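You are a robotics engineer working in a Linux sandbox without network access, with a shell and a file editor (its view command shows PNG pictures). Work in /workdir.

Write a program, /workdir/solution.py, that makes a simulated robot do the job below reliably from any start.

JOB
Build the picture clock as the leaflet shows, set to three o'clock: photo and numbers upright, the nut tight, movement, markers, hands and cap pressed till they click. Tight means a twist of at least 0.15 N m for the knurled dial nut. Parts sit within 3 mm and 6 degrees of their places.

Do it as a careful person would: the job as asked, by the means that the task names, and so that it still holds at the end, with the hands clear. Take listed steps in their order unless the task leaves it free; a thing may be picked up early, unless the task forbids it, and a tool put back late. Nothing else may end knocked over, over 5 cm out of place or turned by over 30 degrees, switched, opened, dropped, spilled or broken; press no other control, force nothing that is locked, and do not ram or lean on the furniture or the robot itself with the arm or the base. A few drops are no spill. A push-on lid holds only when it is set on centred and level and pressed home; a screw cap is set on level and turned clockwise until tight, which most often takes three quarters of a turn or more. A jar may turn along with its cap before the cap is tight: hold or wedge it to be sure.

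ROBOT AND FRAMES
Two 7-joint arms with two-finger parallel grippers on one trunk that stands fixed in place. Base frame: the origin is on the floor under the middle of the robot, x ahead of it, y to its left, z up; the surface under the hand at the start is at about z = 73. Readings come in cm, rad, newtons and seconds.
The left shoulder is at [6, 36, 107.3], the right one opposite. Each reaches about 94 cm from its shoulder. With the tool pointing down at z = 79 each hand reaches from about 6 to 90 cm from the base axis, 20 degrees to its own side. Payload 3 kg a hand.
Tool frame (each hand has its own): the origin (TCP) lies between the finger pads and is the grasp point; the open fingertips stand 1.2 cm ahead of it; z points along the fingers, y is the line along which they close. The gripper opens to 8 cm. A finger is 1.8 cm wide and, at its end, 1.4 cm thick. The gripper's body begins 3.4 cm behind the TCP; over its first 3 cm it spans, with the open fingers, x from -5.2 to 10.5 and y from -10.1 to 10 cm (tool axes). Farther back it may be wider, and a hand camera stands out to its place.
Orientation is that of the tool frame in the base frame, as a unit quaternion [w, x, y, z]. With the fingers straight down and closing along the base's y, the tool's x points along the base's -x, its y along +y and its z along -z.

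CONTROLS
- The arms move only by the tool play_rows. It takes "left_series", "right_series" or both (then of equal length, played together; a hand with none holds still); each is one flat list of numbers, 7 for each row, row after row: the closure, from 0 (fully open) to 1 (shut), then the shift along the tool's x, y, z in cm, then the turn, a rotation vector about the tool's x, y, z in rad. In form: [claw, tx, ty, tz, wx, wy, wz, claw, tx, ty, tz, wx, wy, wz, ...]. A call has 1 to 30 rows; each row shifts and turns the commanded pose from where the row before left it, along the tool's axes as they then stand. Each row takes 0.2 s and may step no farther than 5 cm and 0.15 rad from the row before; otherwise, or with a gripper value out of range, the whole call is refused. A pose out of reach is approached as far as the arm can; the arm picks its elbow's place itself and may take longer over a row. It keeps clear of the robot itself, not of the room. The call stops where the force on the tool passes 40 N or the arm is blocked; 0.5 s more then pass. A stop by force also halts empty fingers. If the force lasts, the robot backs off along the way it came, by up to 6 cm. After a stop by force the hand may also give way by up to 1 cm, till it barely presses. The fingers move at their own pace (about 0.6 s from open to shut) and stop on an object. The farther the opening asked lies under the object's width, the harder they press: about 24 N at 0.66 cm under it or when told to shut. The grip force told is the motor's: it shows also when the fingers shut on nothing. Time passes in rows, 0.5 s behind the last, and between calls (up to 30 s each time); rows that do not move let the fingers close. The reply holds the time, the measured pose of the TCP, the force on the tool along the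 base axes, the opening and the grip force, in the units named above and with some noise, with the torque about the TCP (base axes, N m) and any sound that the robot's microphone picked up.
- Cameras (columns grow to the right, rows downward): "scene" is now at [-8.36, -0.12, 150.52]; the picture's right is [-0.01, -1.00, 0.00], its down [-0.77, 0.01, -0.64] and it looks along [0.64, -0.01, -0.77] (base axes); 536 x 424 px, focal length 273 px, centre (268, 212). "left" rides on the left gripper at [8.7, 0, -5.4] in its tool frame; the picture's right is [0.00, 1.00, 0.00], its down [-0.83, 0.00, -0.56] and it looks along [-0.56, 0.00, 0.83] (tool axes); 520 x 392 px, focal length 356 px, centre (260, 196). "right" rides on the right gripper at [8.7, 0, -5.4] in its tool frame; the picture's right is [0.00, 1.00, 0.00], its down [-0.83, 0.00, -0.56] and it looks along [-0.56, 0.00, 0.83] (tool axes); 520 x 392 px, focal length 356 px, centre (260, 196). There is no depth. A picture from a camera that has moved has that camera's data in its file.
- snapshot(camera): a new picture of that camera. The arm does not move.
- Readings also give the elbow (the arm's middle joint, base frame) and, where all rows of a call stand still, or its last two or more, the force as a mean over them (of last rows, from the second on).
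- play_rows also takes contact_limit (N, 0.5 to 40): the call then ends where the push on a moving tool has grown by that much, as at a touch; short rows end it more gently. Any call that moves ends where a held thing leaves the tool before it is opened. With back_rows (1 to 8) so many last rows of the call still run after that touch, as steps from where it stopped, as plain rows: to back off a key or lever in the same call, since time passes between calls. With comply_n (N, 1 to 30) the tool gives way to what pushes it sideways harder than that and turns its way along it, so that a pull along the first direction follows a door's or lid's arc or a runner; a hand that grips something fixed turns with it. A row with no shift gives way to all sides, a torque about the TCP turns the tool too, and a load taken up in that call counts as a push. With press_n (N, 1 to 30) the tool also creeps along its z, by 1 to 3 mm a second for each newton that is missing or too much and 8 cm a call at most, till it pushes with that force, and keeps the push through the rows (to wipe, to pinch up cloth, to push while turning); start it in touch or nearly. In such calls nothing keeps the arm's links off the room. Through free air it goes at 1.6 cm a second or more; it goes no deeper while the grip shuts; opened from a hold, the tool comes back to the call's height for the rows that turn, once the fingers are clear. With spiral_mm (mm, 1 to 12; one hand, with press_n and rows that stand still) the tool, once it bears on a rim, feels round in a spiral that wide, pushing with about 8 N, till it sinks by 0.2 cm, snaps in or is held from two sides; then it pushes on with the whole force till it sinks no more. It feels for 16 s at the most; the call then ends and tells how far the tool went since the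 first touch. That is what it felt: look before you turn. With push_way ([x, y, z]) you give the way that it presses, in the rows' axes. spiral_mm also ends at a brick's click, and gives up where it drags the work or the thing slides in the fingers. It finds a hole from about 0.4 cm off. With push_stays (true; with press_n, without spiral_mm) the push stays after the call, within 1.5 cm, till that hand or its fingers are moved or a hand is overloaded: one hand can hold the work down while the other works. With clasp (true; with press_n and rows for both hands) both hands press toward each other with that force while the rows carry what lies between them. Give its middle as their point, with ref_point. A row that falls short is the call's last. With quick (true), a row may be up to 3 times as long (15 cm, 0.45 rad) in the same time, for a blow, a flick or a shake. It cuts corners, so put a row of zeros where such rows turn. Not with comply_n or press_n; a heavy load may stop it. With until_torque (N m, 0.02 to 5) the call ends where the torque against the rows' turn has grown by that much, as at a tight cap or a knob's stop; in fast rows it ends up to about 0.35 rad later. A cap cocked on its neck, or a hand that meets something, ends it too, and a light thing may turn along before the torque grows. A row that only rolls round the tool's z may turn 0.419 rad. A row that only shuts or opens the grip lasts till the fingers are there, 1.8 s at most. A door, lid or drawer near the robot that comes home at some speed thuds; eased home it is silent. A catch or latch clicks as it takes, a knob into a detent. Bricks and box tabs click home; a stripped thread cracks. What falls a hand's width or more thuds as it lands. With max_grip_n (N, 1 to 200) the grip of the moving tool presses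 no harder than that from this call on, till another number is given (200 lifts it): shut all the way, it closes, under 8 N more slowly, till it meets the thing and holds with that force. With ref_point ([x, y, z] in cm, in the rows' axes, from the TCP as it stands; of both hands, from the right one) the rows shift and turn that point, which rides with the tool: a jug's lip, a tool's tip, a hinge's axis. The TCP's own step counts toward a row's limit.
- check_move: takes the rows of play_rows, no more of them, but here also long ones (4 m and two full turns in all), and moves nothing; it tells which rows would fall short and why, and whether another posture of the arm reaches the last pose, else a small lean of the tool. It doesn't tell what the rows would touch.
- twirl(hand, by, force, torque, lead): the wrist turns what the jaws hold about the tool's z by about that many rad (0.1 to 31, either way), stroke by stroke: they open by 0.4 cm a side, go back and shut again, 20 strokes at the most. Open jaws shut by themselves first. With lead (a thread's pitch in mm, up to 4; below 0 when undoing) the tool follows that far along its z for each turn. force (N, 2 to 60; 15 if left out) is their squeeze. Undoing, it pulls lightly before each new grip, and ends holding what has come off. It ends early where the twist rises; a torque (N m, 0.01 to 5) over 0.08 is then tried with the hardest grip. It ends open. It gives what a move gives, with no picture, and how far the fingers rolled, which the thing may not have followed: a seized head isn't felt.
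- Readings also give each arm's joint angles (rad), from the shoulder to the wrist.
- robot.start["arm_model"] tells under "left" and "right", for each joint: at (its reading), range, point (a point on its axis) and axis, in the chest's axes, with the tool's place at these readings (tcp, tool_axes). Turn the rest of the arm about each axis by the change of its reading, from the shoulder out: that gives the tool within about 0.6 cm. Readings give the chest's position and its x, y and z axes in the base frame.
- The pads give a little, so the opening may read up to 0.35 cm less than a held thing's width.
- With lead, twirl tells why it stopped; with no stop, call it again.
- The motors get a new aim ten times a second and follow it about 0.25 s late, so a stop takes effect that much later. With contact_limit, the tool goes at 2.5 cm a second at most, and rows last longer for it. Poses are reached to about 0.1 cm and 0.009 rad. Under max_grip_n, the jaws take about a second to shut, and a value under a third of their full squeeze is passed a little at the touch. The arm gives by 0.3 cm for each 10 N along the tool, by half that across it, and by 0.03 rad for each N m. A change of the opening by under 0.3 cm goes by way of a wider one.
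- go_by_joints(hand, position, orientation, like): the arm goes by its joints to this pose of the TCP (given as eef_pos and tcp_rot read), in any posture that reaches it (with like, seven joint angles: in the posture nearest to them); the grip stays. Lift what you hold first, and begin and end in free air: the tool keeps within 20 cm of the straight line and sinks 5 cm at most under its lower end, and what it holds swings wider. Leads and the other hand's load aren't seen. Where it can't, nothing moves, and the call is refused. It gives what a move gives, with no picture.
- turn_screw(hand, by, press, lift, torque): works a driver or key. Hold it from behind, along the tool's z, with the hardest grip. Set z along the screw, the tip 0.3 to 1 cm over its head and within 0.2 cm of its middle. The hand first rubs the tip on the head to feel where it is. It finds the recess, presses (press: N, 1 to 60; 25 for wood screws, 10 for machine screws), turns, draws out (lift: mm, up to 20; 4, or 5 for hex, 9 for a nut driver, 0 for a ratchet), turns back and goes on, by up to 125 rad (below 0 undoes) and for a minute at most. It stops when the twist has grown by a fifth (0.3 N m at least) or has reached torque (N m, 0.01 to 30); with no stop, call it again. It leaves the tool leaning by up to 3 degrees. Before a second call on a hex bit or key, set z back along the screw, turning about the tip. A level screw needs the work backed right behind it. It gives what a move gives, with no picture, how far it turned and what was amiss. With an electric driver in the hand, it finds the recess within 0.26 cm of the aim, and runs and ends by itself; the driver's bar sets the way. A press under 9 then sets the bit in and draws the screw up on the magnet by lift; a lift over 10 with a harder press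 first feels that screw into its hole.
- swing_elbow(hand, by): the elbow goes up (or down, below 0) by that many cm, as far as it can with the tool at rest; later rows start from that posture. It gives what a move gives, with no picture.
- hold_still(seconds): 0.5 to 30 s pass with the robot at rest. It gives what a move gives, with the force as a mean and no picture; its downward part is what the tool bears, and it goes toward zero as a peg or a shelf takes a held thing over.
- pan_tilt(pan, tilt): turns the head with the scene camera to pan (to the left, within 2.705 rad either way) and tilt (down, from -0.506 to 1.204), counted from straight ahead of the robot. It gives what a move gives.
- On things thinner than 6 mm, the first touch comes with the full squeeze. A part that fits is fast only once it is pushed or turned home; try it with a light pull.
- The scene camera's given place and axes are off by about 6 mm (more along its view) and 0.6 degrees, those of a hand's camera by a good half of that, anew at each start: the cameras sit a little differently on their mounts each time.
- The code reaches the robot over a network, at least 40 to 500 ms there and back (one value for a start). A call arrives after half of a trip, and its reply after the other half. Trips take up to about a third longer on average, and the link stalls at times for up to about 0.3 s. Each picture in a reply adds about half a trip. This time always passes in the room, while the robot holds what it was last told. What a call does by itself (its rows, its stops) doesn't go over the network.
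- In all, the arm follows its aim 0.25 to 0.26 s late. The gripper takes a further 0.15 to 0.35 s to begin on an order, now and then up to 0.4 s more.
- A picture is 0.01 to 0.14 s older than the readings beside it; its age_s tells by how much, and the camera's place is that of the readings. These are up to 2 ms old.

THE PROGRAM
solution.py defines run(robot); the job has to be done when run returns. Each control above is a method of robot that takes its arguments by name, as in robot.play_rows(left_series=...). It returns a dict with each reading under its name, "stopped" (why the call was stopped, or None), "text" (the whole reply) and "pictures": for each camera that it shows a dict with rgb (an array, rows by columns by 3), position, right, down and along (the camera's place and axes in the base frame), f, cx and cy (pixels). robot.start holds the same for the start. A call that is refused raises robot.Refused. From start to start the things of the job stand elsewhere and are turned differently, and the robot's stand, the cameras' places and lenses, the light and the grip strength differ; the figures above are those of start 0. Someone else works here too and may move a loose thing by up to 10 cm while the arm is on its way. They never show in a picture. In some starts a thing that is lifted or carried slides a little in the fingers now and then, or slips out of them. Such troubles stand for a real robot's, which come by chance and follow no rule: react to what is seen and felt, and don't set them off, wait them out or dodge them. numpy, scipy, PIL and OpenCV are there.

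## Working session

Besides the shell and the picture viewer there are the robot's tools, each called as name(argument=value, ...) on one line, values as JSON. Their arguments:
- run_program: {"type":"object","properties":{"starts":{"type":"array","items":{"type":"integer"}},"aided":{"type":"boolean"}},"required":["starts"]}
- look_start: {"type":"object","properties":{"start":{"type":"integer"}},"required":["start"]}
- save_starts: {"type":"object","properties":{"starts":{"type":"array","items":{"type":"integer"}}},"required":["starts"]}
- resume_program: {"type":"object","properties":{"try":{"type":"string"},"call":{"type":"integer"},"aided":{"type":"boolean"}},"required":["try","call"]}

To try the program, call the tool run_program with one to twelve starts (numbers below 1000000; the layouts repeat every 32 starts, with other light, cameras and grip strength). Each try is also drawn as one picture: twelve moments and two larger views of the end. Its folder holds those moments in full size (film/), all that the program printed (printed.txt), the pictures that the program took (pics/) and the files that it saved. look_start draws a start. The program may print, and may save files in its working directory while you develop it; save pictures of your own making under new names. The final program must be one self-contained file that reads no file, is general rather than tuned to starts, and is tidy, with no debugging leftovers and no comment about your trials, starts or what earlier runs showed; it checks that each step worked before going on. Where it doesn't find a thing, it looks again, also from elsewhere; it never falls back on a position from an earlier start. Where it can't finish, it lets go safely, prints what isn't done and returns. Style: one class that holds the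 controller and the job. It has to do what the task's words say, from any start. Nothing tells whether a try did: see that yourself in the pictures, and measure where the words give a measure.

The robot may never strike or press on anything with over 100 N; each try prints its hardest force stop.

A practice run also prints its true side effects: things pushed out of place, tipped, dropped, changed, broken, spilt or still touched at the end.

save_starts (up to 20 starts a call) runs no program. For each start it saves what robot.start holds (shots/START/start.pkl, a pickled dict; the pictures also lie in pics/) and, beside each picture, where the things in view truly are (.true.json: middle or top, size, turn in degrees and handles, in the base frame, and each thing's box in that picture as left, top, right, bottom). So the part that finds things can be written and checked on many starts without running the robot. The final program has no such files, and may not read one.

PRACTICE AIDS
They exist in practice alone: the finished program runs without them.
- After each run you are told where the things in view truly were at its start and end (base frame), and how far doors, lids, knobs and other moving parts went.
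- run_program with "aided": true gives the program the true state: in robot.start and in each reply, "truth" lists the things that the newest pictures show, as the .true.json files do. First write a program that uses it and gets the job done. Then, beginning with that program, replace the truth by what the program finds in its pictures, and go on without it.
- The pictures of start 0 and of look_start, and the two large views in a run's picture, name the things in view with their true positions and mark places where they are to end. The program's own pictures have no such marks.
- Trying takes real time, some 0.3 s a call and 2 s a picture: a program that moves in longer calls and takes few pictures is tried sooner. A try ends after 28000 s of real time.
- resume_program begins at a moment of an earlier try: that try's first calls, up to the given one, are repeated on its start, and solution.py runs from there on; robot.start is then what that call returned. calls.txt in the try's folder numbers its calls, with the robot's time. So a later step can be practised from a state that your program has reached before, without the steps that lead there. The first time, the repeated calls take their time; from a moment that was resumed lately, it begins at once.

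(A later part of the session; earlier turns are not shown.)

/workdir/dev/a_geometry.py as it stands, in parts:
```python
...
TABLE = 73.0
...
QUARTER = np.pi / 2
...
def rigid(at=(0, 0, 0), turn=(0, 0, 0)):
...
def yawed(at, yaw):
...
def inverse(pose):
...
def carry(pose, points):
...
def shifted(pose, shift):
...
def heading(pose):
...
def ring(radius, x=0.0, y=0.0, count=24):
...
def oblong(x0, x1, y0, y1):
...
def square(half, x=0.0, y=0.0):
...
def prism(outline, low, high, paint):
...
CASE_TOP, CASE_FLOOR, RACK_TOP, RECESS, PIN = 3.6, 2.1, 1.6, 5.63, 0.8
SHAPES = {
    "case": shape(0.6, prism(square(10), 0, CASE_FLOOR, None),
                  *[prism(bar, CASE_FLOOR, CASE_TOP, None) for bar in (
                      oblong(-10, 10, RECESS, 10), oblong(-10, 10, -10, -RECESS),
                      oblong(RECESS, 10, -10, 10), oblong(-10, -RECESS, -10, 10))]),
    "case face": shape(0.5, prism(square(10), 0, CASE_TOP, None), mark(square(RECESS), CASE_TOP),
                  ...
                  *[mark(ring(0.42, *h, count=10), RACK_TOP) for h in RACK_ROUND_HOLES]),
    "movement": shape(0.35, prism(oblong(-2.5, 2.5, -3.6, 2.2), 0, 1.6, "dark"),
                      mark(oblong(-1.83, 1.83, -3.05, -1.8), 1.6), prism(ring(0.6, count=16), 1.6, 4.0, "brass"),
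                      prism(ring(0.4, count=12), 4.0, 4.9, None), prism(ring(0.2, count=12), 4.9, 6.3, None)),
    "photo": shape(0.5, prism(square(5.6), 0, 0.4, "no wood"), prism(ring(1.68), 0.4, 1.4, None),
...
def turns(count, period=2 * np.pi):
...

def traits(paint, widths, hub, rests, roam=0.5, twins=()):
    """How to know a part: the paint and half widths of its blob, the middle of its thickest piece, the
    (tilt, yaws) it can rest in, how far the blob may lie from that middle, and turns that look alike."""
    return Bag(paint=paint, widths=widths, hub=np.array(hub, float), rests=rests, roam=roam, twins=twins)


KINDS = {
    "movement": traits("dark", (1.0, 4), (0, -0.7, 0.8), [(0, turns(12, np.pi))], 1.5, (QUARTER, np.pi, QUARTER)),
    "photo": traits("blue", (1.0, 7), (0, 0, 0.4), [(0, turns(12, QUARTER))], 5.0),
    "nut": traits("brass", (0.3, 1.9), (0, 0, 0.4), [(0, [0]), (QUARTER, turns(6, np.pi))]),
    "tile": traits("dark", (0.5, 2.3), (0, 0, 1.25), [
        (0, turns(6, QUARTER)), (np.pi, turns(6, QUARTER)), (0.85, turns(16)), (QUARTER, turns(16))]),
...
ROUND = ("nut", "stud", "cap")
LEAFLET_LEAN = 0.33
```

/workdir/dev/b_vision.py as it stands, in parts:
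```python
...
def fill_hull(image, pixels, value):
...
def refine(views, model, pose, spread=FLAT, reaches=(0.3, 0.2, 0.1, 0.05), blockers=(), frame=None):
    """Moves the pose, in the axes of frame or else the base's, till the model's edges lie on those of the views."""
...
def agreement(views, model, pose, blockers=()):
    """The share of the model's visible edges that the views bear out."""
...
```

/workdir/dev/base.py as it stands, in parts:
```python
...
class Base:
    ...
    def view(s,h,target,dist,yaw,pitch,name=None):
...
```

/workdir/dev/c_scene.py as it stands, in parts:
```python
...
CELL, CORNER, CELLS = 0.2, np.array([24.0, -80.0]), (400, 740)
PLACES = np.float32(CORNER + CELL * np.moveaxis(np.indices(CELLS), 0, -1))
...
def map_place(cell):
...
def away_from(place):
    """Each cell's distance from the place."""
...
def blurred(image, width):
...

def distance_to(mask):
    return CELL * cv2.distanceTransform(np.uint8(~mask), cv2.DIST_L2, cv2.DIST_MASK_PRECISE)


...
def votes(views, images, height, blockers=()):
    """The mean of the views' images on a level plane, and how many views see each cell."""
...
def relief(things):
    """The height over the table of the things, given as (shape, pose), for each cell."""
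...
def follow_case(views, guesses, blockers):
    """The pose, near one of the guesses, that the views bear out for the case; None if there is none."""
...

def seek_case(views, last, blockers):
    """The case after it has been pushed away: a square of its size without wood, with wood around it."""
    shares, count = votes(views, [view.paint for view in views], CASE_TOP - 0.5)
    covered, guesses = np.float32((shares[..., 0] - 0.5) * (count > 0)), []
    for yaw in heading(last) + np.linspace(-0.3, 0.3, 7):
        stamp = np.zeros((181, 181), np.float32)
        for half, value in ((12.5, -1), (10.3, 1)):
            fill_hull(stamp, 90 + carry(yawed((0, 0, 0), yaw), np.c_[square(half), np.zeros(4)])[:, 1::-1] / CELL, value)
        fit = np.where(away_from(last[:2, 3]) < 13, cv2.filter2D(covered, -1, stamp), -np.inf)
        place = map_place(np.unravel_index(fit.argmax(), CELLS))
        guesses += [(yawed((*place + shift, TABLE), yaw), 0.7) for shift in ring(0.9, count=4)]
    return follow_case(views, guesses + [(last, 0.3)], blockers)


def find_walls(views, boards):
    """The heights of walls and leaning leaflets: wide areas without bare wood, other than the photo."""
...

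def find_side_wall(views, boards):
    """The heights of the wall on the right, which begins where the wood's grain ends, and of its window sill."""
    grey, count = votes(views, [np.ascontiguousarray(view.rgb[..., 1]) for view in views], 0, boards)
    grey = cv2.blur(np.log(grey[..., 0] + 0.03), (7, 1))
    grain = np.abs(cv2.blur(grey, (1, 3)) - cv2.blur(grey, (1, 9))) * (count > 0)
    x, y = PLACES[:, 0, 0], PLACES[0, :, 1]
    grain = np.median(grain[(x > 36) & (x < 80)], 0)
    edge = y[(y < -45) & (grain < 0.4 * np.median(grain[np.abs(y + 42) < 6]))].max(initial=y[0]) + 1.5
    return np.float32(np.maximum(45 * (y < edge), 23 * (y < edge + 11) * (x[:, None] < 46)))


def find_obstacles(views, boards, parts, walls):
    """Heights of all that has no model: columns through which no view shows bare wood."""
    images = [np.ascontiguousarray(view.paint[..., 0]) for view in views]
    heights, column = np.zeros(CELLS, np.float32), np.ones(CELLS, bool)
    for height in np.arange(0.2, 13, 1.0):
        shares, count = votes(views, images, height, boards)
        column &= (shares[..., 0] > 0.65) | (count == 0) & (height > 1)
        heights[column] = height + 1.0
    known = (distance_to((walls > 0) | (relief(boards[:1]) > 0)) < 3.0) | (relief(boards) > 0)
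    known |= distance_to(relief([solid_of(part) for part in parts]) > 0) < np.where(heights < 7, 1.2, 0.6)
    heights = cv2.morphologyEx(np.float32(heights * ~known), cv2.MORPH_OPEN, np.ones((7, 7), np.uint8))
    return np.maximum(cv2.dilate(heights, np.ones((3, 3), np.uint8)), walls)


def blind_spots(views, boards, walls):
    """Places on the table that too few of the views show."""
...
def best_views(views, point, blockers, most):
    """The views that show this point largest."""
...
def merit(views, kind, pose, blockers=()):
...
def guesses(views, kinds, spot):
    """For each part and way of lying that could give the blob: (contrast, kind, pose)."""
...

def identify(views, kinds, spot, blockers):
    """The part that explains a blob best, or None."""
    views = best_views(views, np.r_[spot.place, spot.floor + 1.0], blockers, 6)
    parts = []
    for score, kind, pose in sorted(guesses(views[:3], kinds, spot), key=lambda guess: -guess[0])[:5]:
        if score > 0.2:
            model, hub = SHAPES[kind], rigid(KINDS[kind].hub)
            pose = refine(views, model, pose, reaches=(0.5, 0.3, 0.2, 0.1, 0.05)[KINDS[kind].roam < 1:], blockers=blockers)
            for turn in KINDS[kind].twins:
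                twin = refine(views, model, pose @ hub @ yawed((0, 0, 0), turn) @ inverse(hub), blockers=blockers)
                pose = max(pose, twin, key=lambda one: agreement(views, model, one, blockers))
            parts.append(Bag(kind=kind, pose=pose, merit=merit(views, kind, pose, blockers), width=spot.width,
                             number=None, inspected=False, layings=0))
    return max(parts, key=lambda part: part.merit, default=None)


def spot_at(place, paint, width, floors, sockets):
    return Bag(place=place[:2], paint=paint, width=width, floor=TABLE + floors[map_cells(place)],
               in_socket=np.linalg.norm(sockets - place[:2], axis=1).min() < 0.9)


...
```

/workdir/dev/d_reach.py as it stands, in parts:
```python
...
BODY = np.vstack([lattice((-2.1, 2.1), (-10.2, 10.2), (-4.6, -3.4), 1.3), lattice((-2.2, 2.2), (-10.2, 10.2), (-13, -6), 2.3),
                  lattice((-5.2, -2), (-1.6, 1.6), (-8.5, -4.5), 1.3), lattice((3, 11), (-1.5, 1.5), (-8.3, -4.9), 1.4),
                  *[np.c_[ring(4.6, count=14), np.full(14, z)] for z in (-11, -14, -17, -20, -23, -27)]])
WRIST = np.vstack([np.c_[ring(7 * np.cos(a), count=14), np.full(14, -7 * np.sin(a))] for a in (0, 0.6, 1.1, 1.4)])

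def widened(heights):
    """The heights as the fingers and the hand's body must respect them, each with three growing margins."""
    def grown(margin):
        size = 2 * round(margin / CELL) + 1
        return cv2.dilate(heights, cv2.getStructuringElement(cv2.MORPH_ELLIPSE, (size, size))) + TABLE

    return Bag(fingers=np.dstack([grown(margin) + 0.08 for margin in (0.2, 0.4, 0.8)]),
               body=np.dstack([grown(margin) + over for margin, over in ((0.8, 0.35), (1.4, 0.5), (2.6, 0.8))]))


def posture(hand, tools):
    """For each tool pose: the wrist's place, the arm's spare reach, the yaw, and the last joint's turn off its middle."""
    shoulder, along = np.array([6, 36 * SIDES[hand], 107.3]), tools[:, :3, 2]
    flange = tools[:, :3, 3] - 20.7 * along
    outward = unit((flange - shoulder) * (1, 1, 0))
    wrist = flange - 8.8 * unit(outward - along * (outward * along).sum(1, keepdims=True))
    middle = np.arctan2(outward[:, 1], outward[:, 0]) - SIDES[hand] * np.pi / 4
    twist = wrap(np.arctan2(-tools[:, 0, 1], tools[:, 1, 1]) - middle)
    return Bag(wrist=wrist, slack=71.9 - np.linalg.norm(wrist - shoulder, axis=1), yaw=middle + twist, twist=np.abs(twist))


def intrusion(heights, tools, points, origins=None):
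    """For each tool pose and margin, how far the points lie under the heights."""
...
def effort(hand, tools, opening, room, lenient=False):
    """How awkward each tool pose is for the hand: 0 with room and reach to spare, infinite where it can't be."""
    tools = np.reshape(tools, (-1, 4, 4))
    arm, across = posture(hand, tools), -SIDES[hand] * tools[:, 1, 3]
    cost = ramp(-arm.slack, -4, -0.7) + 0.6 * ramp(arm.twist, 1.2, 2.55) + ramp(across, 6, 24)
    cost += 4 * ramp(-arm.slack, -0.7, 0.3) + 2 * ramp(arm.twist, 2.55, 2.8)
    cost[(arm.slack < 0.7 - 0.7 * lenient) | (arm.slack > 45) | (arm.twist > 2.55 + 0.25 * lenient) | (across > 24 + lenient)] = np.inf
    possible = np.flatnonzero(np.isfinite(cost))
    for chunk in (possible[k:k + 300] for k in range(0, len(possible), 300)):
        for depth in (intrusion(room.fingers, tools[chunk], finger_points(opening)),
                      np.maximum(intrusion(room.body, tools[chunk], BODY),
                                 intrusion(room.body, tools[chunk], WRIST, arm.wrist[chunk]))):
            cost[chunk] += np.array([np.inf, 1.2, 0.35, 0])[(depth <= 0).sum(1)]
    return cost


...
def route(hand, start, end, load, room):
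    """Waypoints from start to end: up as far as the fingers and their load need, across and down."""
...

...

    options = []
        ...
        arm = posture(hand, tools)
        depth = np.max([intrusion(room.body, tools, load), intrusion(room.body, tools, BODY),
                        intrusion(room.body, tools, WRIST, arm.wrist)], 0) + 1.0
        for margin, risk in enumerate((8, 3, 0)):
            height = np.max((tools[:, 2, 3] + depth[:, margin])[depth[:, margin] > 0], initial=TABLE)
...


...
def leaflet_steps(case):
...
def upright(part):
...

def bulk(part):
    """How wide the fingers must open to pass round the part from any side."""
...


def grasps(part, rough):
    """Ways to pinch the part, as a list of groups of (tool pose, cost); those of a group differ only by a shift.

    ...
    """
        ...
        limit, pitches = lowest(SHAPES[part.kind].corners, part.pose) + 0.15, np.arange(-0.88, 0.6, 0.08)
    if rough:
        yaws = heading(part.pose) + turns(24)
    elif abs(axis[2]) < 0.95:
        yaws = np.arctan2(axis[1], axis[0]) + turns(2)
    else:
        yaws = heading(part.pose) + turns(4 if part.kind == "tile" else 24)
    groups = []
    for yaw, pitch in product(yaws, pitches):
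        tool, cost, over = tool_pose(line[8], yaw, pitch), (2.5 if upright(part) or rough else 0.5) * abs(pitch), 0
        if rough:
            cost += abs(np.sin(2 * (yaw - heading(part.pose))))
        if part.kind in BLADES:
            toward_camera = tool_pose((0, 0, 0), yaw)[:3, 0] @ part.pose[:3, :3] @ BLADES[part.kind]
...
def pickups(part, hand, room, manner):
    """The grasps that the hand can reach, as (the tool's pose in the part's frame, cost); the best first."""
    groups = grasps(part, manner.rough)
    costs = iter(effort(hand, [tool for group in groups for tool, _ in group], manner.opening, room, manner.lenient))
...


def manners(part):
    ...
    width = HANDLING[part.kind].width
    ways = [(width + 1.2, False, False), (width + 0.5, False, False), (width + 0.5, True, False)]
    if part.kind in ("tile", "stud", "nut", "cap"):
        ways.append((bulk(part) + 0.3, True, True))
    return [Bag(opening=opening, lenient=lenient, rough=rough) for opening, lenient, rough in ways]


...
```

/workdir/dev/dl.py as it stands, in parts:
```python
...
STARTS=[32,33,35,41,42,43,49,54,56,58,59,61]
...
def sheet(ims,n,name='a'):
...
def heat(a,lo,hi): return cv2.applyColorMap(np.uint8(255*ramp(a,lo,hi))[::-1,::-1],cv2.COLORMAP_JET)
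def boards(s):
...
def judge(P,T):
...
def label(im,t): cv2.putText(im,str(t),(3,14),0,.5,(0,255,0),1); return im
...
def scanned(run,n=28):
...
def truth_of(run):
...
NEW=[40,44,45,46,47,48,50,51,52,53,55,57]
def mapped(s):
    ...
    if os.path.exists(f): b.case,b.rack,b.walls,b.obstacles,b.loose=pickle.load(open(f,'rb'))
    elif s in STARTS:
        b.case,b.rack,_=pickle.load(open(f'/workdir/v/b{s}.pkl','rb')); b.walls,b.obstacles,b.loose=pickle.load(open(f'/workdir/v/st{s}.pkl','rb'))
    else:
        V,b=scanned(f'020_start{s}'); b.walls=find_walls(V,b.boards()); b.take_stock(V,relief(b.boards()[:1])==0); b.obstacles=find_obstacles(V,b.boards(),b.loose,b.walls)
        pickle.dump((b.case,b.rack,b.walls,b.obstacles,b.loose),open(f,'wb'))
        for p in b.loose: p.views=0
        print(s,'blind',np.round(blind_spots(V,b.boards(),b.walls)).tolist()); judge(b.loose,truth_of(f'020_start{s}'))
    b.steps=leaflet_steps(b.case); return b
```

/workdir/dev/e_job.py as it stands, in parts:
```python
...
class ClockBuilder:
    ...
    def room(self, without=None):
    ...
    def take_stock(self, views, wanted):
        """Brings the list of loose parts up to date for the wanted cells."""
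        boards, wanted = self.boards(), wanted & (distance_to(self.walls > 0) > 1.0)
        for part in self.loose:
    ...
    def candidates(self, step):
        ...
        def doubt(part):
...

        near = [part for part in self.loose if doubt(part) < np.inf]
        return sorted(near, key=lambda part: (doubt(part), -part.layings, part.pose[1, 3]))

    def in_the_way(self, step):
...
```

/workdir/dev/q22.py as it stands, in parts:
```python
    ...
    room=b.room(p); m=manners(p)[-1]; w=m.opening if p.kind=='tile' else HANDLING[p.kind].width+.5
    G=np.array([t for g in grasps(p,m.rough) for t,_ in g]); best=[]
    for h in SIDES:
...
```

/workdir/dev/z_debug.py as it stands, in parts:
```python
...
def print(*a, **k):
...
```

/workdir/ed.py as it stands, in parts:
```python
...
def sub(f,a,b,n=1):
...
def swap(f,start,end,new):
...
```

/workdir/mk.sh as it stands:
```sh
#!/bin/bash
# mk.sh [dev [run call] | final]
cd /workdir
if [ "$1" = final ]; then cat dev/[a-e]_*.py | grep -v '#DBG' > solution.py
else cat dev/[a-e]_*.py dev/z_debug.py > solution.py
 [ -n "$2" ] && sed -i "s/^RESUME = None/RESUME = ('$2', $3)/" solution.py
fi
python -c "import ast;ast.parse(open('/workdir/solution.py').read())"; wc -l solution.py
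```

View /workdir/v/a.png

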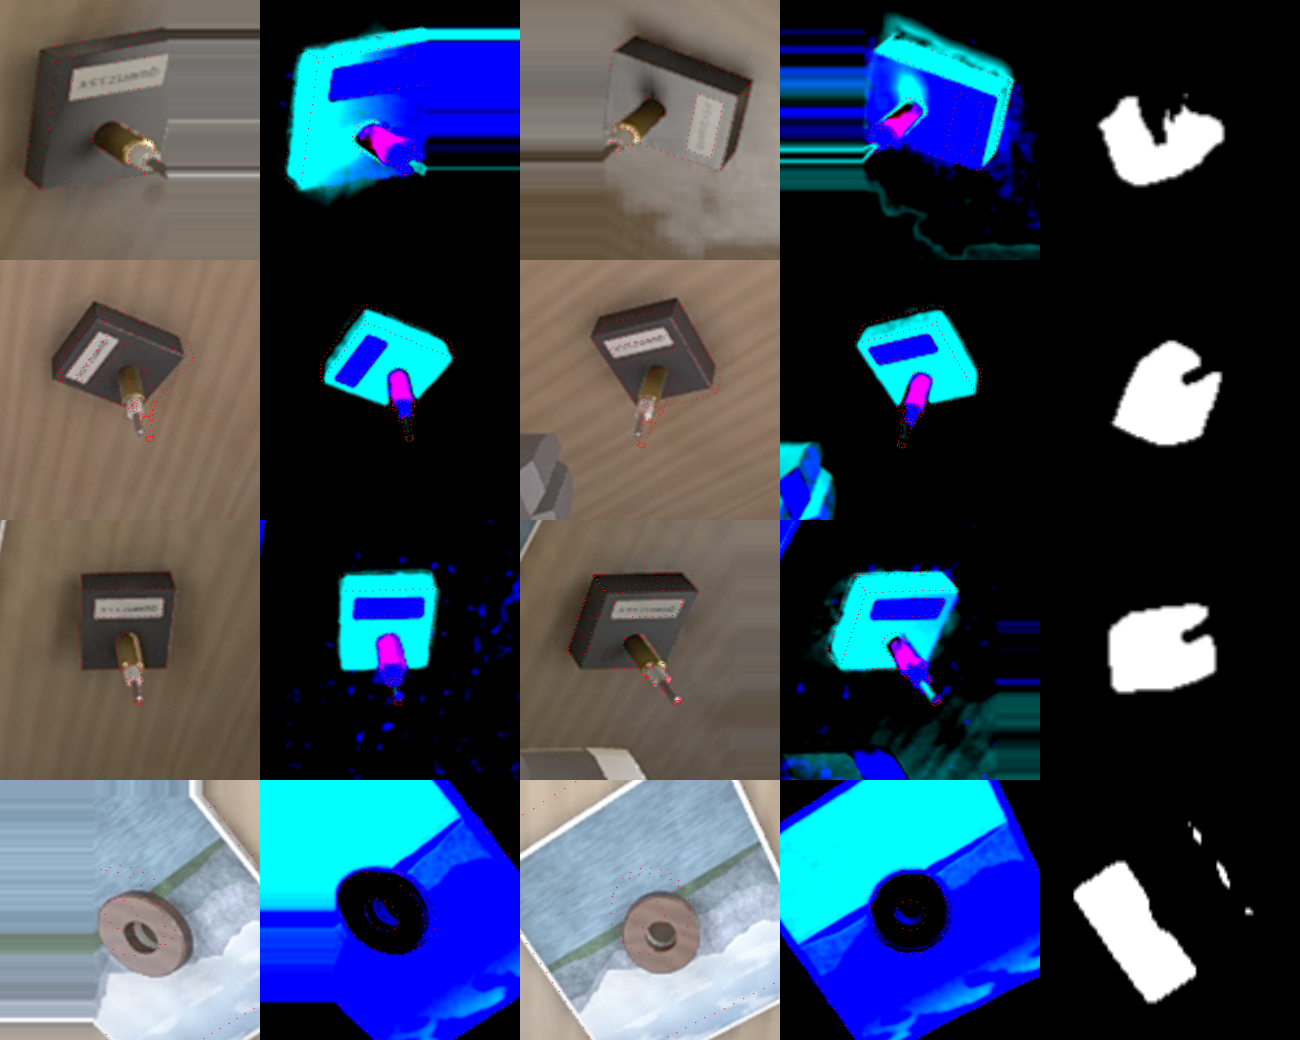

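```bash
cd /workdir; python - <<'E'
from ed import *
sub('a','''prism(oblong(-2.5, 2.5, -3.6, 2.2), 0, 1.6, "dark"),''','''prism(oblong(-2.5, 2.5, -3.6, 2.2), 0, 1.6, "no wood"),''')
sub('a','''1.6), prism(ring(0.6, count=16), 1.6, 4.0, "brass"),''','''1.6), prism(ring(0.6, count=16), 1.6, 4.0, None),''')
sub('a','''prism(ring(0.2, count=12), 4.9, 6.3, None)),''','''prism(ring(0.2, count=12), 4.9, 6.3, None), probe=0.45),''')
sub('a','''[(0, turns(12, np.pi))], 1.5, (QUARTER, np.pi, QUARTER)),''','''[(0, turns(12, np.pi))], 3.0, turns(4)),''')
sub('a','twins=()):','twins=(0,)):')
swap('c','def identify(views','def spot_at','''def polish(views, kind, pose, blockers):
    """The best fit near the pose. A large part is also tried shifted, and in the turns that look alike."""
    model, known = SHAPES[kind], KINDS[kind]

    def best_of(starts):
        return max((refine(views, model, start, blockers=blockers) for start in starts),
                   key=lambda fit: agreement(views, model, fit, blockers))

    pose = best_of([pose])
    for _ in range(2 * (known.roam > 1)):
        pose = best_of([shifted(pose, (x, y, 0)) for x, y in [(0, 0), *ring(0.7, count=6)]])
        pose = best_of([pose @ rigid(known.hub) @ yawed((0, 0, 0), turn) @ rigid(-known.hub) for turn in known.twins])
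    return pose


def identify(views, kinds, spot, blockers):
    """The part that explains a blob best, or None."""
    views = best_views(views, np.r_[spot.place, spot.floor + 1.0], blockers, 6)
    fits = [(kind, polish(views, kind, pose, blockers))
            for score, kind, pose in sorted(guesses(views[:3], kinds, spot), key=lambda guess: -guess[0])[:5] if score > 0.2]
    return max((Bag(kind=kind, pose=pose, merit=merit(views, kind, pose, blockers), width=spot.width, number=None,
                    inspected=False, layings=0) for kind, pose in fits), key=lambda part: part.merit, default=None)


''')
E
timeout 300 python dev/q23.py
cat > dev/q24.py <<'E'
exec(open('/workdir/dev/dl.py').read())
ims=[]
for s in [40,46,47,45,50,54,49,41]:
    if s in NEW: V,b=scanned(f'020_start{s}'); B=b.boards()
    else: V,_,_,c,r=boards(s); B=[(SHAPES['case'],c),(SHAPES['rack'],r)]
    sh,c=votes(V,[v.paint for v in V],.1,B); m=votes(V,[v.rgb for v in V],.1,B)[0]; W=find_walls(V,B); k=np.s_[:150,200:590]
    ims+=[label(np.uint8(255*m[::-1,::-1,::-1]**.6)[k].copy(),s),heat(sh[...,0],0,1)[k],heat(W,0,45)[k],heat(c,0,16)[k]]
sheet(ims,4)
E
timeout 270 python dev/q24.py
```

```text
40 6 true merit 0.7573559186644276 0.6914034873853312 spot [-2.2  1.7] 1.690787672996521 found (0.7572267385236007, array([0., 0.]), -0.0002876013343086494) [(0.75, 181.0, array([-0.45,  1.31]))]
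45 4 true merit 0.8186419690041367 0.743504830714325 spot [-0.7  0.5] 2.5652053356170654 found (0.8119985334294317, array([ 0., -0.]), 0.020892325202277965) [(0.79, 173.0, array([-1.28,  0.51]))]
46 4 true merit 0.7815022566635197 0.639208761482434 spot [-0.1  1.1] 2.791910409927368 found (0.7815094871833523, array([-0.,  0.]), -0.00017823633991074985) [(0.84, 174.0, array([0.12, 1.38]))]
55 5 true merit 0.851907799173204 0.7154351987119725 spot [0.4 4.1] 2.284796953201294 found (0.8569221327465696, array([-0., -0.]), 180.03263254519786) [(0.79, 176.0, array([-0.25,  0.41]))]
```

View /workdir/v/a.png

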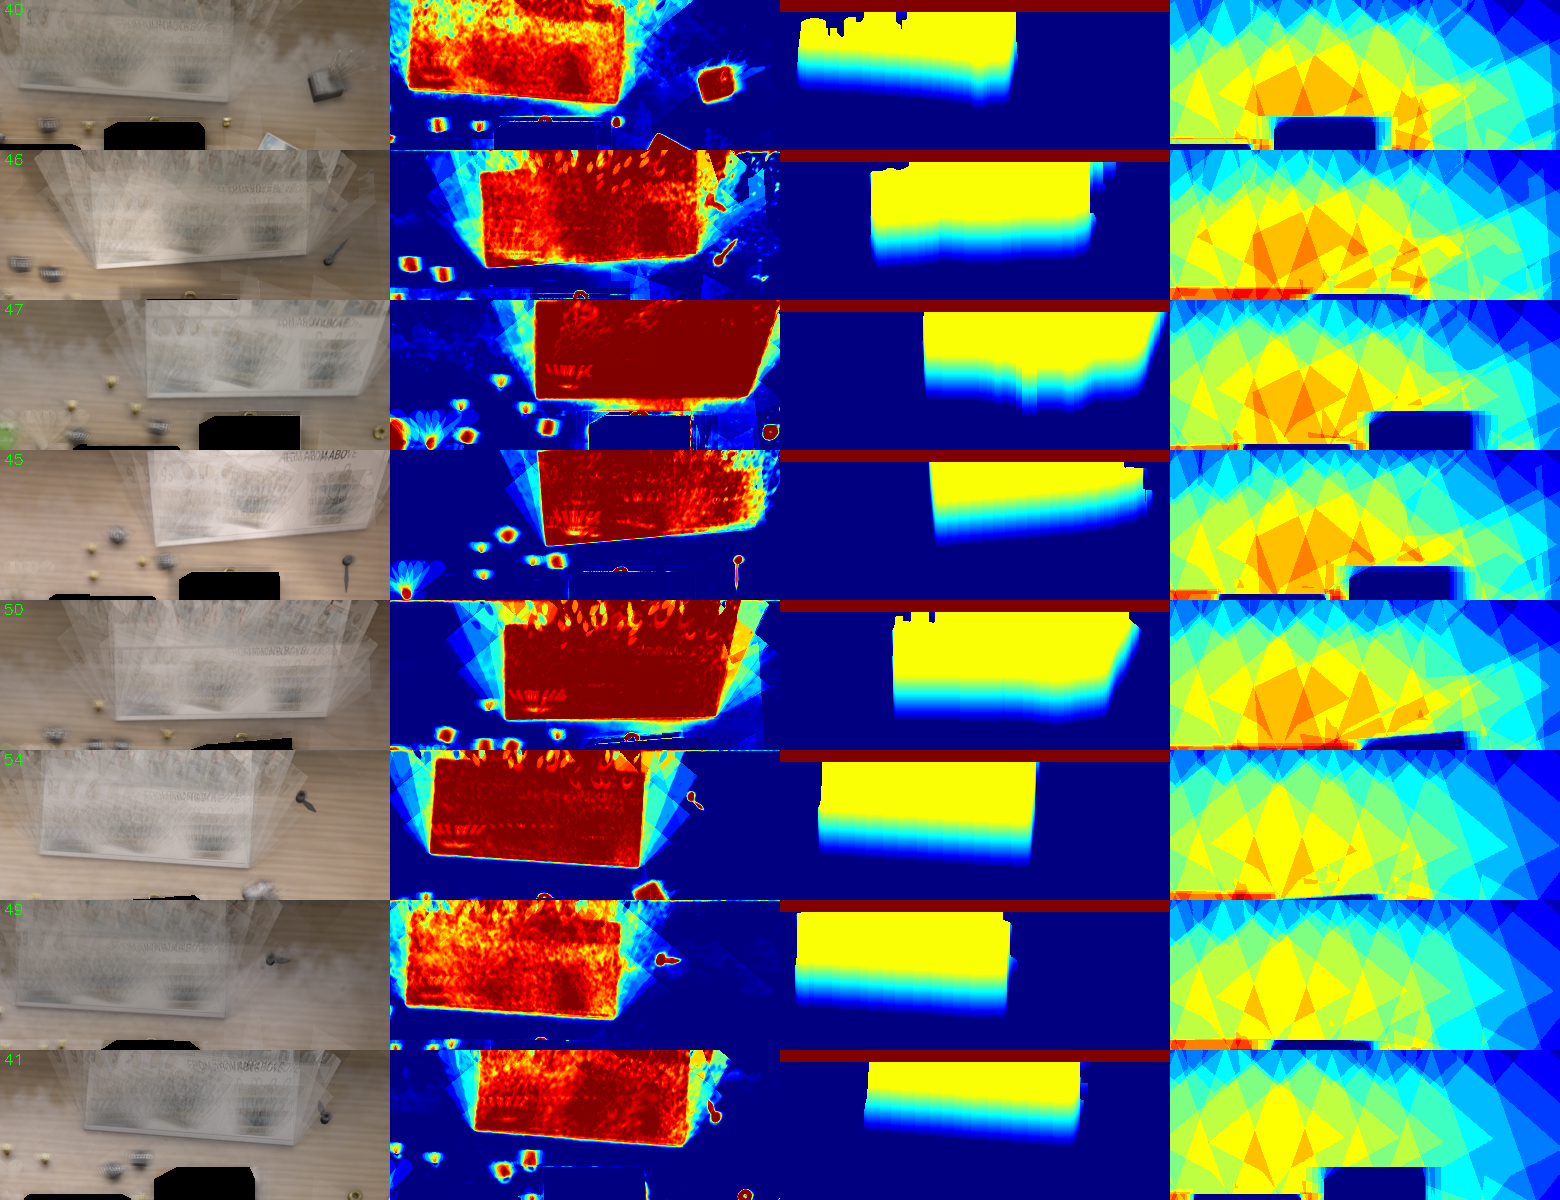

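```bash
cd /workdir; python - <<'E'
from ed import *
swap('c','def seek_case(views','def find_side_wall','''def stamp_fits(signal, patches, yaws, allowed):
    """For each yaw, (score, pose) where the patches, given as (outline, weight), fit the map's signal best."""
    for yaw in yaws:
        stamp = np.zeros((271, 271), np.float32)
        for outline, weight in patches:
            fill_hull(stamp, 135 + (outline @ yawed((0, 0, 0), -yaw)[:2, :2])[:, ::-1] / CELL, weight)
        fit = np.where(allowed, cv2.filter2D(np.float32(signal), -1, stamp, borderType=cv2.BORDER_CONSTANT), -np.inf)
        yield fit.max(), yawed((*map_place(np.unravel_index(fit.argmax(), CELLS)), TABLE), yaw)


def seek_case(views, last, blockers):
    """The case after it has been pushed away: a square of its size without wood, with wood around it."""
    shares, count = votes(views, [view.paint for view in views], CASE_TOP - 0.5)
    fits = stamp_fits((shares[..., 0] - 0.5) * (count > 0), [(square(12.5), -1), (square(10.3), 1)],
                      heading(last) + np.linspace(-0.3, 0.3, 7), away_from(last[:2, 3]) < 13)
    guesses = [(shifted(pose, (x, y, 0)), 0.7) for _, pose in fits for x, y in ring(0.9, count=4)]
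    return follow_case(views, guesses + [(last, 0.3)], blockers)


def leaning(behind_foot):
    """The height of a leaflet that far behind its foot."""
    return np.float32((behind_foot > 0) * np.minimum(1 + behind_foot / LEAFLET_LEAN, 28))


def find_walls(views, boards):
    """The heights of the walls, of the clock's leaflet, and of other wide things that may be leaflets."""
    shares, count = votes(views, [view.paint for view in views], 0.1, boards)
    fits = stamp_fits((shares[..., 0] - 0.65) * (count > 0), [(oblong(-3, 8, -24, 24), -1), (oblong(0, 8, -21, 21), 1)],
                      np.linspace(-0.2, 0.2, 41), (PLACES[..., 0] > 70) & (np.abs(PLACES[..., 1] + 10) < 35))
    leaflet = max(fits, key=lambda fit: fit[0])[1]
    behind, along = np.moveaxis((PLACES - leaflet[:2, 3]) @ leaflet[:2, :2], 2, 0)
    covered = (blurred(shares[..., 0], 0.3) > 0.55) & (relief(boards) == 0) & ((behind < -6) | (along > 30))
    cores, total = ndimage.label(distance_to(~covered) > 3.0)
    wide = (ndimage.sum_labels(cores > 0, cores, range(total + 1)) * CELL ** 2 > 45)[cores] & (PLACES[..., 1] > 30)
    others = cv2.morphologyEx(np.uint8(covered & (distance_to(wide) < 4.5)), cv2.MORPH_OPEN, np.ones((7, 7))) > 0
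    return np.max([leaning(behind * (np.abs(along) < 21.1)), find_side_wall(views, boards), np.float32(45 * (PLACES[..., 0] > 101.5)),
                   leaning(PLACES[..., 0] - np.maximum.accumulate(np.where(others, 0, PLACES[..., 0])))], 0)


''')
sub('c','''    heights = cv2.morphologyEx(np.float32(heights * ~known), cv2.MORPH_OPEN, np.ones((7, 7), np.uint8))
    return np.maximum(cv2.dilate(heights, np.ones((3, 3), np.uint8)), walls)
''','''    return np.maximum(cv2.morphologyEx(np.float32(heights * ~known), cv2.MORPH_OPEN, disc(0.6)), walls)
''')
sub('c','''def distance_to(mask):''','''def disc(radius):
    steps = CELL * np.arange(-round(radius / CELL), round(radius / CELL) + 1)
    return np.uint8(np.hypot(steps, steps[:, None]) < radius + CELL / 2)


def distance_to(mask):''')
swap('d','def widened(heights):','def posture','''def widened(heights):
    """The heights as the fingers and the hand's body must respect them, each with four growing margins."""
    def grown(margins):
        return np.dstack([cv2.dilate(heights, disc(beside)) + TABLE + over for beside, over in margins])

    return Bag(fingers=grown(((0.2, 0.08), (0.2, 0.08), (0.4, 0.08), (0.8, 0.08))),
               body=grown(((0.4, 0.2), (0.8, 0.35), (1.4, 0.5), (2.6, 0.8))))


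''')
sub('d','np.array([np.inf, 1.2, 0.35, 0])[(depth <= 0).sum(1)]','np.array([np.inf, 3 if lenient else np.inf, 1.2, 0.35, 0])[(depth <= 0).sum(1)]')
sub('d','''        depth = np.max([intrusion(room.body, tools, load), intrusion(room.body, tools, BODY),
                        intrusion(room.body, tools, WRIST, arm.wrist)], 0) + 1.0
''','''        depth = np.max([intrusion(room.body, tools, load), intrusion(room.body, tools, BODY),
                        intrusion(room.body, tools, WRIST, arm.wrist)], 0)[:, 1:] + 1.0
''')
sub('d','''def grasps(part, rough):''','''def grasps(part, manner):''')
sub('d','''    if rough:
        yaws = heading(part.pose) + turns(24)
    elif abs(axis[2]) < 0.95:
        yaws = np.arctan2(axis[1], axis[0]) + turns(2)
    else:
        yaws = heading(part.pose) + turns(4 if part.kind == "tile" else 24)
''','''    if abs(axis[2]) < 0.95 and not manner.rough:
        yaws = np.arctan2(axis[1], axis[0]) + turns(2)
    else:
        yaws = heading(part.pose) + turns(4 if part.kind == "tile" and not manner.rough else 48 if manner.lenient else 24)
''')
sub('d','''(2.5 if upright(part) or rough else 0.5) * abs(pitch), 0
        if rough:
            cost += abs(np.sin(2 * (yaw - heading(part.pose))))
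''','''(2.5 if upright(part) or manner.rough else 0.5) * abs(pitch), 0
        if manner.rough:
            across = carry(inverse(tool) @ part.pose, SHAPES[part.kind].corners)[:, 1]
            if np.ptp(across) > manner.opening - 0.3:
                continue
            tool = tool @ rigid((0, (across.min() + across.max()) / 2, 0))
            cost += abs(np.sin(2 * (yaw - heading(part.pose))))
''')
sub('d','groups = grasps(part, manner.rough)','groups = grasps(part, manner)')
swap('d','def bulk(part):','def grasps','')
sub('d','''    ways = [(width + 1.2, False, False), (width + 0.5, False, False), (width + 0.5, True, False)]
    if part.kind in ("tile", "stud", "nut", "cap"):
        ways.append((bulk(part) + 0.3, True, True))
''','''    ways = [(width + 1.2, False, False), (width + 0.5, False, False), (width + 0.35, True, False)]
    if part.kind == "tile" or part.kind in ROUND and not upright(part):
        ways += [(width + more, True, True) for more in (1.4, 1.0, 0.6)]
''')
E
sed -i 's/grasps(p,m.rough)/grasps(p,m)/; s/w=m.opening if.*/w=m.opening/' dev/q22.py
python - <<'E'
s=open('/workdir/dev/dl.py').read()
a=s.index("    elif s in STARTS:"); b=s.index("        pickle.dump((b.case,b.rack,b.walls")
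s=s[:a]+'''    else:
        if s in STARTS:
            V,T,b.cameras,b.case,b.rack=boards(s); b.steps=leaflet_steps(b.case)
        else: V,b=scanned(f'020_start{s}'); T=truth_of(f'020_start{s}')
        b.walls=find_walls(V,b.boards()); b.take_stock(V,relief(b.boards()[:1])==0); b.obstacles=find_obstacles(V,b.boards(),b.loose,b.walls)
'''+s[b:]
s=s.replace("print(s,'blind',np.round(blind_spots(V,b.boards(),b.walls)).tolist()); judge(b.loose,truth_of(f'020_start{s}'))","print(s); judge(b.loose,T)")
open('/workdir/dev/dl.py','w').write(s)
E
rm v/m??.pkl; (timeout 570 python dev/q21.py 46 47 52 40 > v/o1.txt 2>&1 &) ; timeout 570 python dev/q21.py 41 49 54 56 58 > v/o2.txt 2>&1; cat v/o1.txt v/o2.txt
```

```text
46
   extra []
   good 18 [0.37 0.54 0.55 0.56] err 0.13
46 55 til3:l1>0>r0 stu7:l3(11,11) stu8:l20LR(23,23)>63>l2(37,-26)>0>l0 hound:FAIL[ 93.7 -36.   73.4]
47
   extra [('hour', 0, 89, 54, 0.39), ('minute', 0, 89, 52, 0.4), ('minute', 0, 89, 63, 0.36)]
   good 18 [0.51 0.52 0.55 0.56] err 0.11
47 33 til6:r3(29,29) til3:l7LR>0>r0 stu6:r4(-20,-20) stu7:l5(37,37) stu8:l3>0>r0
52
   extra [('movement', 0, 23, -16, 0.41), ('movement', 0, 24, -47, 0.41)]
   good 18 [0.58 0.62 0.63 0.64] err 0.13
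52 29 til3:l1>0>r0 til12:l2>0>r0 stu3:l3(-20,-20) stu5:l2(-20,-20) stu7:l3(29,29) stu8:l4L
40
   extra []
   good 18 [0.5  0.54 0.56 0.58] err 0.2
40 31 movnt:r1(-11,-11) til3:l14LR>49>r1(-23,26)>0>r0 til12:l1(-11,-11) stu2:l3>0>r0 stu6:l2(-11,-11) capap:r2(-11,-11)
41
   extra [('movement', 0, 24, -48, 0.5)]
   good 18 [0.53 0.56 0.6  0.6 ] err 0.11
41 38 til6:r3(-20,-20) til3:l3(20,20)>0>r0 stu7:l3(29,29) hound:r6(-29,-29)
49
   extra []
   good 18 [0.51 0.57 0.57 0.58] err 0.12
49 55 movnt:r1(20,20) photo:r2>0>r0 til3:l14LR(-5,-5)>49>r2(-23,26)>0>r0 stu3:l1(-11,-11) stu8:l3(29,29) hound:r8L(-29,-29)
54
   BAD stud [70.0, 13.3, 73.8] 180 -> cap 0 0.05 0 0.62 0 
   extra []
   good 17 [0.5  0.63 0.64 0.65] err 0.11
54 30 til6:l4(29,29)>0>r0 til3:l2(-5,44)>0>r0 stud 8:none hound:r13L(46,46)>0>r0
56
   extra []
   good 18 [0.6  0.62 0.64 0.64] err 0.12
56 42 til3:l2>0>r0 til12:l7L(29,29)>0>r0 stu2:l2(-11,-11) stu6:l3(37,37) stu7:l3(20,20) stu8:l9(-28,47)>106>l5(-14,22)>54>r2(37,-26)>0>l0
58
   BAD nut [66.1, -61.1, 73.4] 0 -> cap 0 0.41 0 0.37 0 
   extra [('tile', 90, 25, -49, 0.38), ('nut', 90, 66, -60, 0.44)]
   good 17 [0.55 0.56 0.57 0.59] err 0.17
58 38 nutut:r7(50,15)>54>r4(46,-3)>0>r0 til6:l2>0>r0 til3:l8L(46,46)>0>r0 stu6:l3(-11,-11)>0>r0 stu8:l11(-18,50)>112>r6(14,-22)>54>l2(-18,45)>0>r0 minnd:r4(-29,-29)
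```

```bash
cd /workdir; python - <<'E'
from ed import *
sub('e',"wanted & (distance_to(self.walls > 0) > 1.0)","wanted & (distance_to(self.walls > 0) > 0.6) & (PLACES[..., 0] > 30)")
sub('e','''        near = [part for part in self.loose if doubt(part) < np.inf]
        return sorted(near, key=lambda part: (doubt(part), -part.layings, part.pose[1, 3]))
''','''        near = [part for part in self.loose if doubt(part) < np.inf]
        return sorted(near, key=lambda part: doubt(part) - 0.2 * part.layings - part.merit)
''')
E
./mk.sh dev
```

```text
1715 solution.py
```

run_program(starts=[40,51,56,39], aided=true)

```text
start 40: the program ran to its end; ended at 1879 s after 1064 calls; force stops 0; side effects: none; picture: runs/021_start40/film.png
truly, at the start (base frame, cm): square clock case middle [69.3, -3.0, 74.8], turned -90.0 degrees; lake photo dial middle [69.6, -27.7, 73.7], turned -29.0 degrees; clock movement middle [86.4, -36.9, 76.1], turned -166.0 degrees; knurled dial nut middle [66.4, -39.6, 73.4], turned -76.0 degrees; number twelve tile middle [52.1, 3.4, 73.8], turned 160.0 degrees; number three tile middle [75.6, 28.5, 73.9], turned -113.0 degrees; number six tile middle [52.7, 24.6, 73.8], turned -88.0 degrees; number nine tile middle [78.1, 18.2, 73.8], turned 99.0 degrees; round hour stud middle [77.9, 10.2, 73.8], turned -93.0 degrees; round hour stud middle [46.8, 7.4, 73.8], turned 41.0 degrees; round hour stud middle [81.1, 28.9, 73.8], turned 25.0 degrees; round hour stud middle [61.3, 35.1, 73.8], turned 54.0 degrees; round hour stud middle [54.0, 14.3, 73.8], turned -91.0 degrees; round hour stud middle [48.7, 17.7, 73.8], turned 40.0 degrees; round hour stud middle [85.5, 33.5, 73.8], turned 127.0 degrees; round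 hour stud middle [70.3, 39.5, 73.8], turned -150.0 degrees
truly, at the end (base frame, cm): square clock case middle [69.0, -3.6, 74.8], turned -94.0 degrees; lake photo dial middle [67.7, -3.5, 76.0], turned -93.0 degrees; clock movement middle [67.0, -3.5, 76.7], turned -93.0 degrees; knurled dial nut middle [67.7, -3.5, 77.1], turned -64.0 degrees; number twelve tile middle [75.5, -4.0, 76.7], turned -93.0 degrees; number three tile middle [67.2, -11.3, 76.7], turned -93.0 degrees; number six tile middle [59.9, -3.0, 76.7], turned -94.0 degrees; round hour stud middle [59.6, -7.5, 76.7], turned 169.0 degrees; round hour stud middle [75.8, 0.5, 76.7], turned 9.0 degrees; round hour stud middle [75.2, -8.5, 76.7], turned -9.0 degrees; round hour stud middle [71.7, -11.6, 76.7], turned -157.0 degrees; round hour stud middle [62.7, -11.0, 76.7], turned 127.0 degrees; round hour stud middle [70.3, 39.5, 73.8], turned -150.0 degrees; short hour hand middle [47.2, -14.2, 73.4], turned -142.0 degrees; long minute hand middle [48.4, -33.1, 73.4], turned -123.0 degrees; domed center cap middle [79.1, -17.3, 73.6], turned 150.0 degrees
Gave up on stud 8: it failed too often. Not done: stud 8, hour hand, minute hand, cap.

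start 51: the program ran to its end; ended at 178 s after 112 calls; force stops 0; side effects: pc works is still touched; picture: runs/021_start51/film.png
truly, at the start (base frame, cm): square clock case middle [66.7, -5.8, 74.8], turned -91.0 degrees; lake photo dial middle [70.5, -32.3, 73.7], turned -21.0 degrees; clock movement middle [36.0, -16.4, 76.1], turned -105.0 degrees; knurled dial nut middle [63.0, -49.2, 73.4], turned 114.0 degrees; number twelve tile middle [49.7, 0.2, 73.8], turned 66.0 degrees; number three tile middle [48.5, 16.2, 73.8], turned 17.0 degrees; number six tile middle [51.1, 34.9, 73.8], turned -5.0 degrees; number nine tile middle [75.4, 13.2, 73.8], turned 15.0 degrees; round hour stud middle [73.6, 21.6, 73.8], turned -89.0 degrees; round hour stud middle [85.6, 16.1, 73.8], turned 113.0 degrees; round hour stud middle [80.8, 30.7, 73.8], turned -103.0 degrees; round hour stud middle [79.1, 39.9, 73.8], turned 137.0 degrees; round hour stud middle [77.0, 8.2, 73.8], turned -96.0 degrees; short hour hand middle [50.9, -11.7, 73.4], turned 55.0 degrees; long minute hand middle [55.7, -24.7, 73.4], turned 179.0 degrees; domed center cap middle [63.8, -42.9, 73.6], turned 132.0 degrees
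truly, at the end (base frame, cm): lake photo dial middle [70.5, -32.3, 73.7], turned -21.0 degrees; clock movement middle [40.0, 1.1, 80.5], turned -84.0 degrees; number twelve tile middle [49.7, 0.2, 73.8], turned 66.0 degrees; number three tile middle [48.5, 16.2, 73.8], turned 17.0 degrees; number six tile middle [51.1, 34.9, 73.8], turned -5.0 degrees; number nine tile middle [75.4, 13.2, 73.8], turned 15.0 degrees; round hour stud middle [73.6, 21.6, 73.8], turned -89.0 degrees; round hour stud middle [50.1, 6.6, 73.8], turned 41.0 degrees; round hour stud middle [38.2, 10.6, 73.8], turned 157.0 degrees; long minute hand middle [55.7, -24.7, 73.4], turned 179.0 degrees; marker rack middle [61.0, 22.5, 73.8], turned -90.0 degrees; candle cup middle [52.0, 39.5, 74.7], turned -90.0 degrees; short candle middle [61.0, 39.5, 77.4], turned -90.0 degrees; round foot middle [52.0, 47.5, 73.9], turned -90.0 degrees; finial foot middle [52.0, 55.5, 73.9], turned -90.0 degrees; drip pan middle [61.0, 47.5, 73.5], turned -90.0 degrees
Gave up on movement: it failed too often. Not done: movement, photo, nut, tile 9, tile 6, tile 3, tile 12, stud 1, stud 2, stud 3, stud 4, stud 5, stud 6, stud 7, stud 8, hour hand, minute hand, cap.
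.py", line 1696, in free_hand
    def free_hand(s): s.stage = 'free'; log('FREE'); return super().free_hand()
                                                            ~~~~~~~~~~~~~~~~~^^
  File "solution.py", line 1581, in free_hand
    self.rise(max(1.0, TABLE + 11 - self.tool()[2, 3]))
    ~~~~~~~~~^^^^^^^^^^^^^^^^^^^^^^^^^^^^^^^^^^^^^^^^^^
  File "solution.py", line 1146, in rise
    self.move([raised(self.tool(), by)], 1.5)
    ~~~~~~~~~^^^^^^^^^^^^^^^^^^^^^^^^^^^^^^^^
  File "solution.py", line 1129, in move
    raise RuntimeError("the arm fell short")
RuntimeError: the arm fell short

start 56: the program ran to its end; ended at 666 s after 349 calls; force stops 0; side effects: pc mark12 is still touched; picture: runs/021_start56/film.png
truly, at the start (base frame, cm): square clock case middle [66.7, -5.0, 74.8], turned -92.0 degrees; lake photo dial middle [40.1, -2.4, 73.7], turned -174.0 degrees; clock movement middle [55.2, -27.1, 76.1], turned 148.0 degrees; knurled dial nut middle [69.0, -30.8, 73.4], turned 135.0 degrees; number twelve tile middle [76.8, 14.8, 73.8], turned 144.0 degrees; number three tile middle [66.6, 30.6, 74.7], turned -90.0 degrees; number six tile middle [77.5, 27.7, 73.8], turned -146.0 degrees; number nine tile middle [82.7, 34.3, 73.8], turned -55.0 degrees; round hour stud middle [49.9, 12.2, 73.8], turned 177.0 degrees; round hour stud middle [49.3, 18.0, 73.8], turned -145.0 degrees; round hour stud middle [55.4, 14.4, 74.7], turned -90.0 degrees; round hour stud middle [50.5, 7.6, 73.8], turned -174.0 degrees; round hour stud middle [56.2, 38.4, 73.8], turned 38.0 degrees; round hour stud middle [43.1, 23.3, 73.8], turned 158.0 degrees; round hour stud middle [61.1, 35.9, 73.8], turned -3.0 degrees; round hour stud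 middle [78.0, 8.6, 73.8], turned -47.0 degrees
truly, at the end (base frame, cm): square clock case middle [66.6, -5.0, 74.8], turned -92.0 degrees; lake photo dial middle [65.3, -5.0, 76.0], turned -92.0 degrees; clock movement middle [64.6, -4.9, 76.7], turned -92.0 degrees; knurled dial nut middle [65.3, -5.0, 77.1], turned 144.0 degrees; number twelve tile middle [42.4, 0.4, 82.3], turned -93.0 degrees; number three tile middle [65.0, -12.7, 76.7], turned -93.0 degrees; number six tile middle [57.5, -4.6, 76.7], turned -92.0 degrees; round hour stud middle [50.5, 7.6, 73.8], turned -174.0 degrees; short hour hand middle [75.7, -37.4, 73.4], turned 158.0 degrees; long minute hand middle [76.6, -23.8, 73.4], turned -171.0 degrees; domed center cap middle [66.1, -20.8, 73.6], turned 12.0 degrees; marker rack middle [61.0, 22.5, 73.8], turned -90.0 degrees; candle cup middle [52.0, 39.5, 74.7], turned -90.0 degrees; short candle middle [61.0, 39.5, 77.4], turned -90.0 degrees
Gave up on tile 12: it failed too often. Not done: tile 12, stud 1, stud 2, stud 3, stud 4, stud 5, stud 6, stud 7, stud 8, hour hand, minute hand, cap.
y", line 1691, in lay
    def lay(s, end): s.stage = 'lay'; log('  lay', pp(end)); return super().lay(end)
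                                                                    ~~~~~~~~~~~^^^^^
  File "solution.py", line 1463, in lay
    self.travel(self.holding_at(raised(end, 2.5)))
    ~~~~~~~~~~~^^^^^^^^^^^^^^^^^^^^^^^^^^^^^^^^^^^
  File "solution.py", line 1156, in travel
    self.move(waypoints, 3.0 if self.held else 4.0)
    ~~~~~~~~~^^^^^^^^^^^^^^^^^^^^^^^^^^^^^^^^^^^^^^
  File "solution.py", line 1129, in move
    raise RuntimeError("the arm fell short")
RuntimeError: the arm fell short

start 39: the program ran to its end; ended at 1191 s after 558 calls; force stops 0; side effects: pc mark10 is still touched; picture: runs/021_start39/film.png
truly, at the start (base frame, cm): square clock case middle [70.3, -15.8, 74.8], turned -92.0 degrees; lake photo dial middle [41.8, -37.1, 73.7], turned 89.0 degrees; clock movement middle [69.3, -51.3, 76.1], turned -135.0 degrees; knurled dial nut middle [50.7, -26.5, 73.4], turned -66.0 degrees; number twelve tile middle [50.0, 14.0, 73.8], turned -10.0 degrees; number three tile middle [77.9, 23.8, 73.8], turned -111.0 degrees; number nine tile middle [51.5, -10.4, 73.8], turned 54.0 degrees; round hour stud middle [84.2, 16.3, 73.8], turned -23.0 degrees; round hour stud middle [78.6, 18.5, 73.8], turned -129.0 degrees; round hour stud middle [76.2, 17.3, 73.8], turned -89.0 degrees; round hour stud middle [64.4, 25.5, 73.8], turned -89.0 degrees; short hour hand middle [79.2, -55.0, 73.4], turned 128.0 degrees; long minute hand middle [71.3, -39.5, 73.4], turned 130.0 degrees; domed center cap middle [80.0, -36.0, 73.6], turned -67.0 degrees; drip pan middle [57.0, 54.5, 73.5], turned -90.0 degrees; finial foot middle [57.0, 45.5, 73.9], turned -90.0 degrees
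truly, at the end (base frame, cm): square clock case middle [69.8, -16.4, 74.8], turned -92.0 degrees; lake photo dial middle [68.5, -16.3, 76.0], turned -92.0 degrees; clock movement middle [67.8, -16.3, 76.7], turned -92.0 degrees; knurled dial nut middle [68.5, -16.3, 77.1], turned -146.0 degrees; number twelve tile middle [76.3, -16.6, 76.7], turned -92.0 degrees; number three tile middle [68.3, -24.1, 76.7], turned -91.0 degrees; number six tile middle [60.7, -16.1, 76.7], turned -92.0 degrees; number nine tile middle [68.8, -8.5, 76.7], turned -92.0 degrees; round hour stud middle [44.7, -8.9, 73.8], turned 11.0 degrees; round hour stud middle [72.8, -24.3, 76.7], turned -68.0 degrees; round hour stud middle [63.8, -24.0, 76.7], turned 138.0 degrees; round hour stud middle [76.5, -12.1, 76.7], turned -54.0 degrees; round hour stud middle [76.2, -21.1, 76.7], turned 145.0 degrees; round hour stud middle [43.9, 0.7, 82.1], turned -107.0 degrees; round hour stud middle [60.6, -20.6, 76.7], turned -90.0 degrees; short hour hand middle [79.2, -55.0, 73.4], turned 128.0 degrees
Gave up on stud 6: it failed too often. Not done: stud 6, stud 7, stud 8, hour hand, minute hand, cap.
y", line 1691, in lay
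    def lay(s, end): s.stage = 'lay'; log('  lay', pp(end)); return super().lay(end)
                                                                    ~~~~~~~~~~~^^^^^
  File "solution.py", line 1463, in lay
    self.travel(self.holding_at(raised(end, 2.5)))
    ~~~~~~~~~~~^^^^^^^^^^^^^^^^^^^^^^^^^^^^^^^^^^^
  File "solution.py", line 1156, in travel
    self.move(waypoints, 3.0 if self.held else 4.0)
    ~~~~~~~~~^^^^^^^^^^^^^^^^^^^^^^^^^^^^^^^^^^^^^^
  File "solution.py", line 1129, in move
    raise RuntimeError("the arm fell short")
RuntimeError: the arm fell short
```

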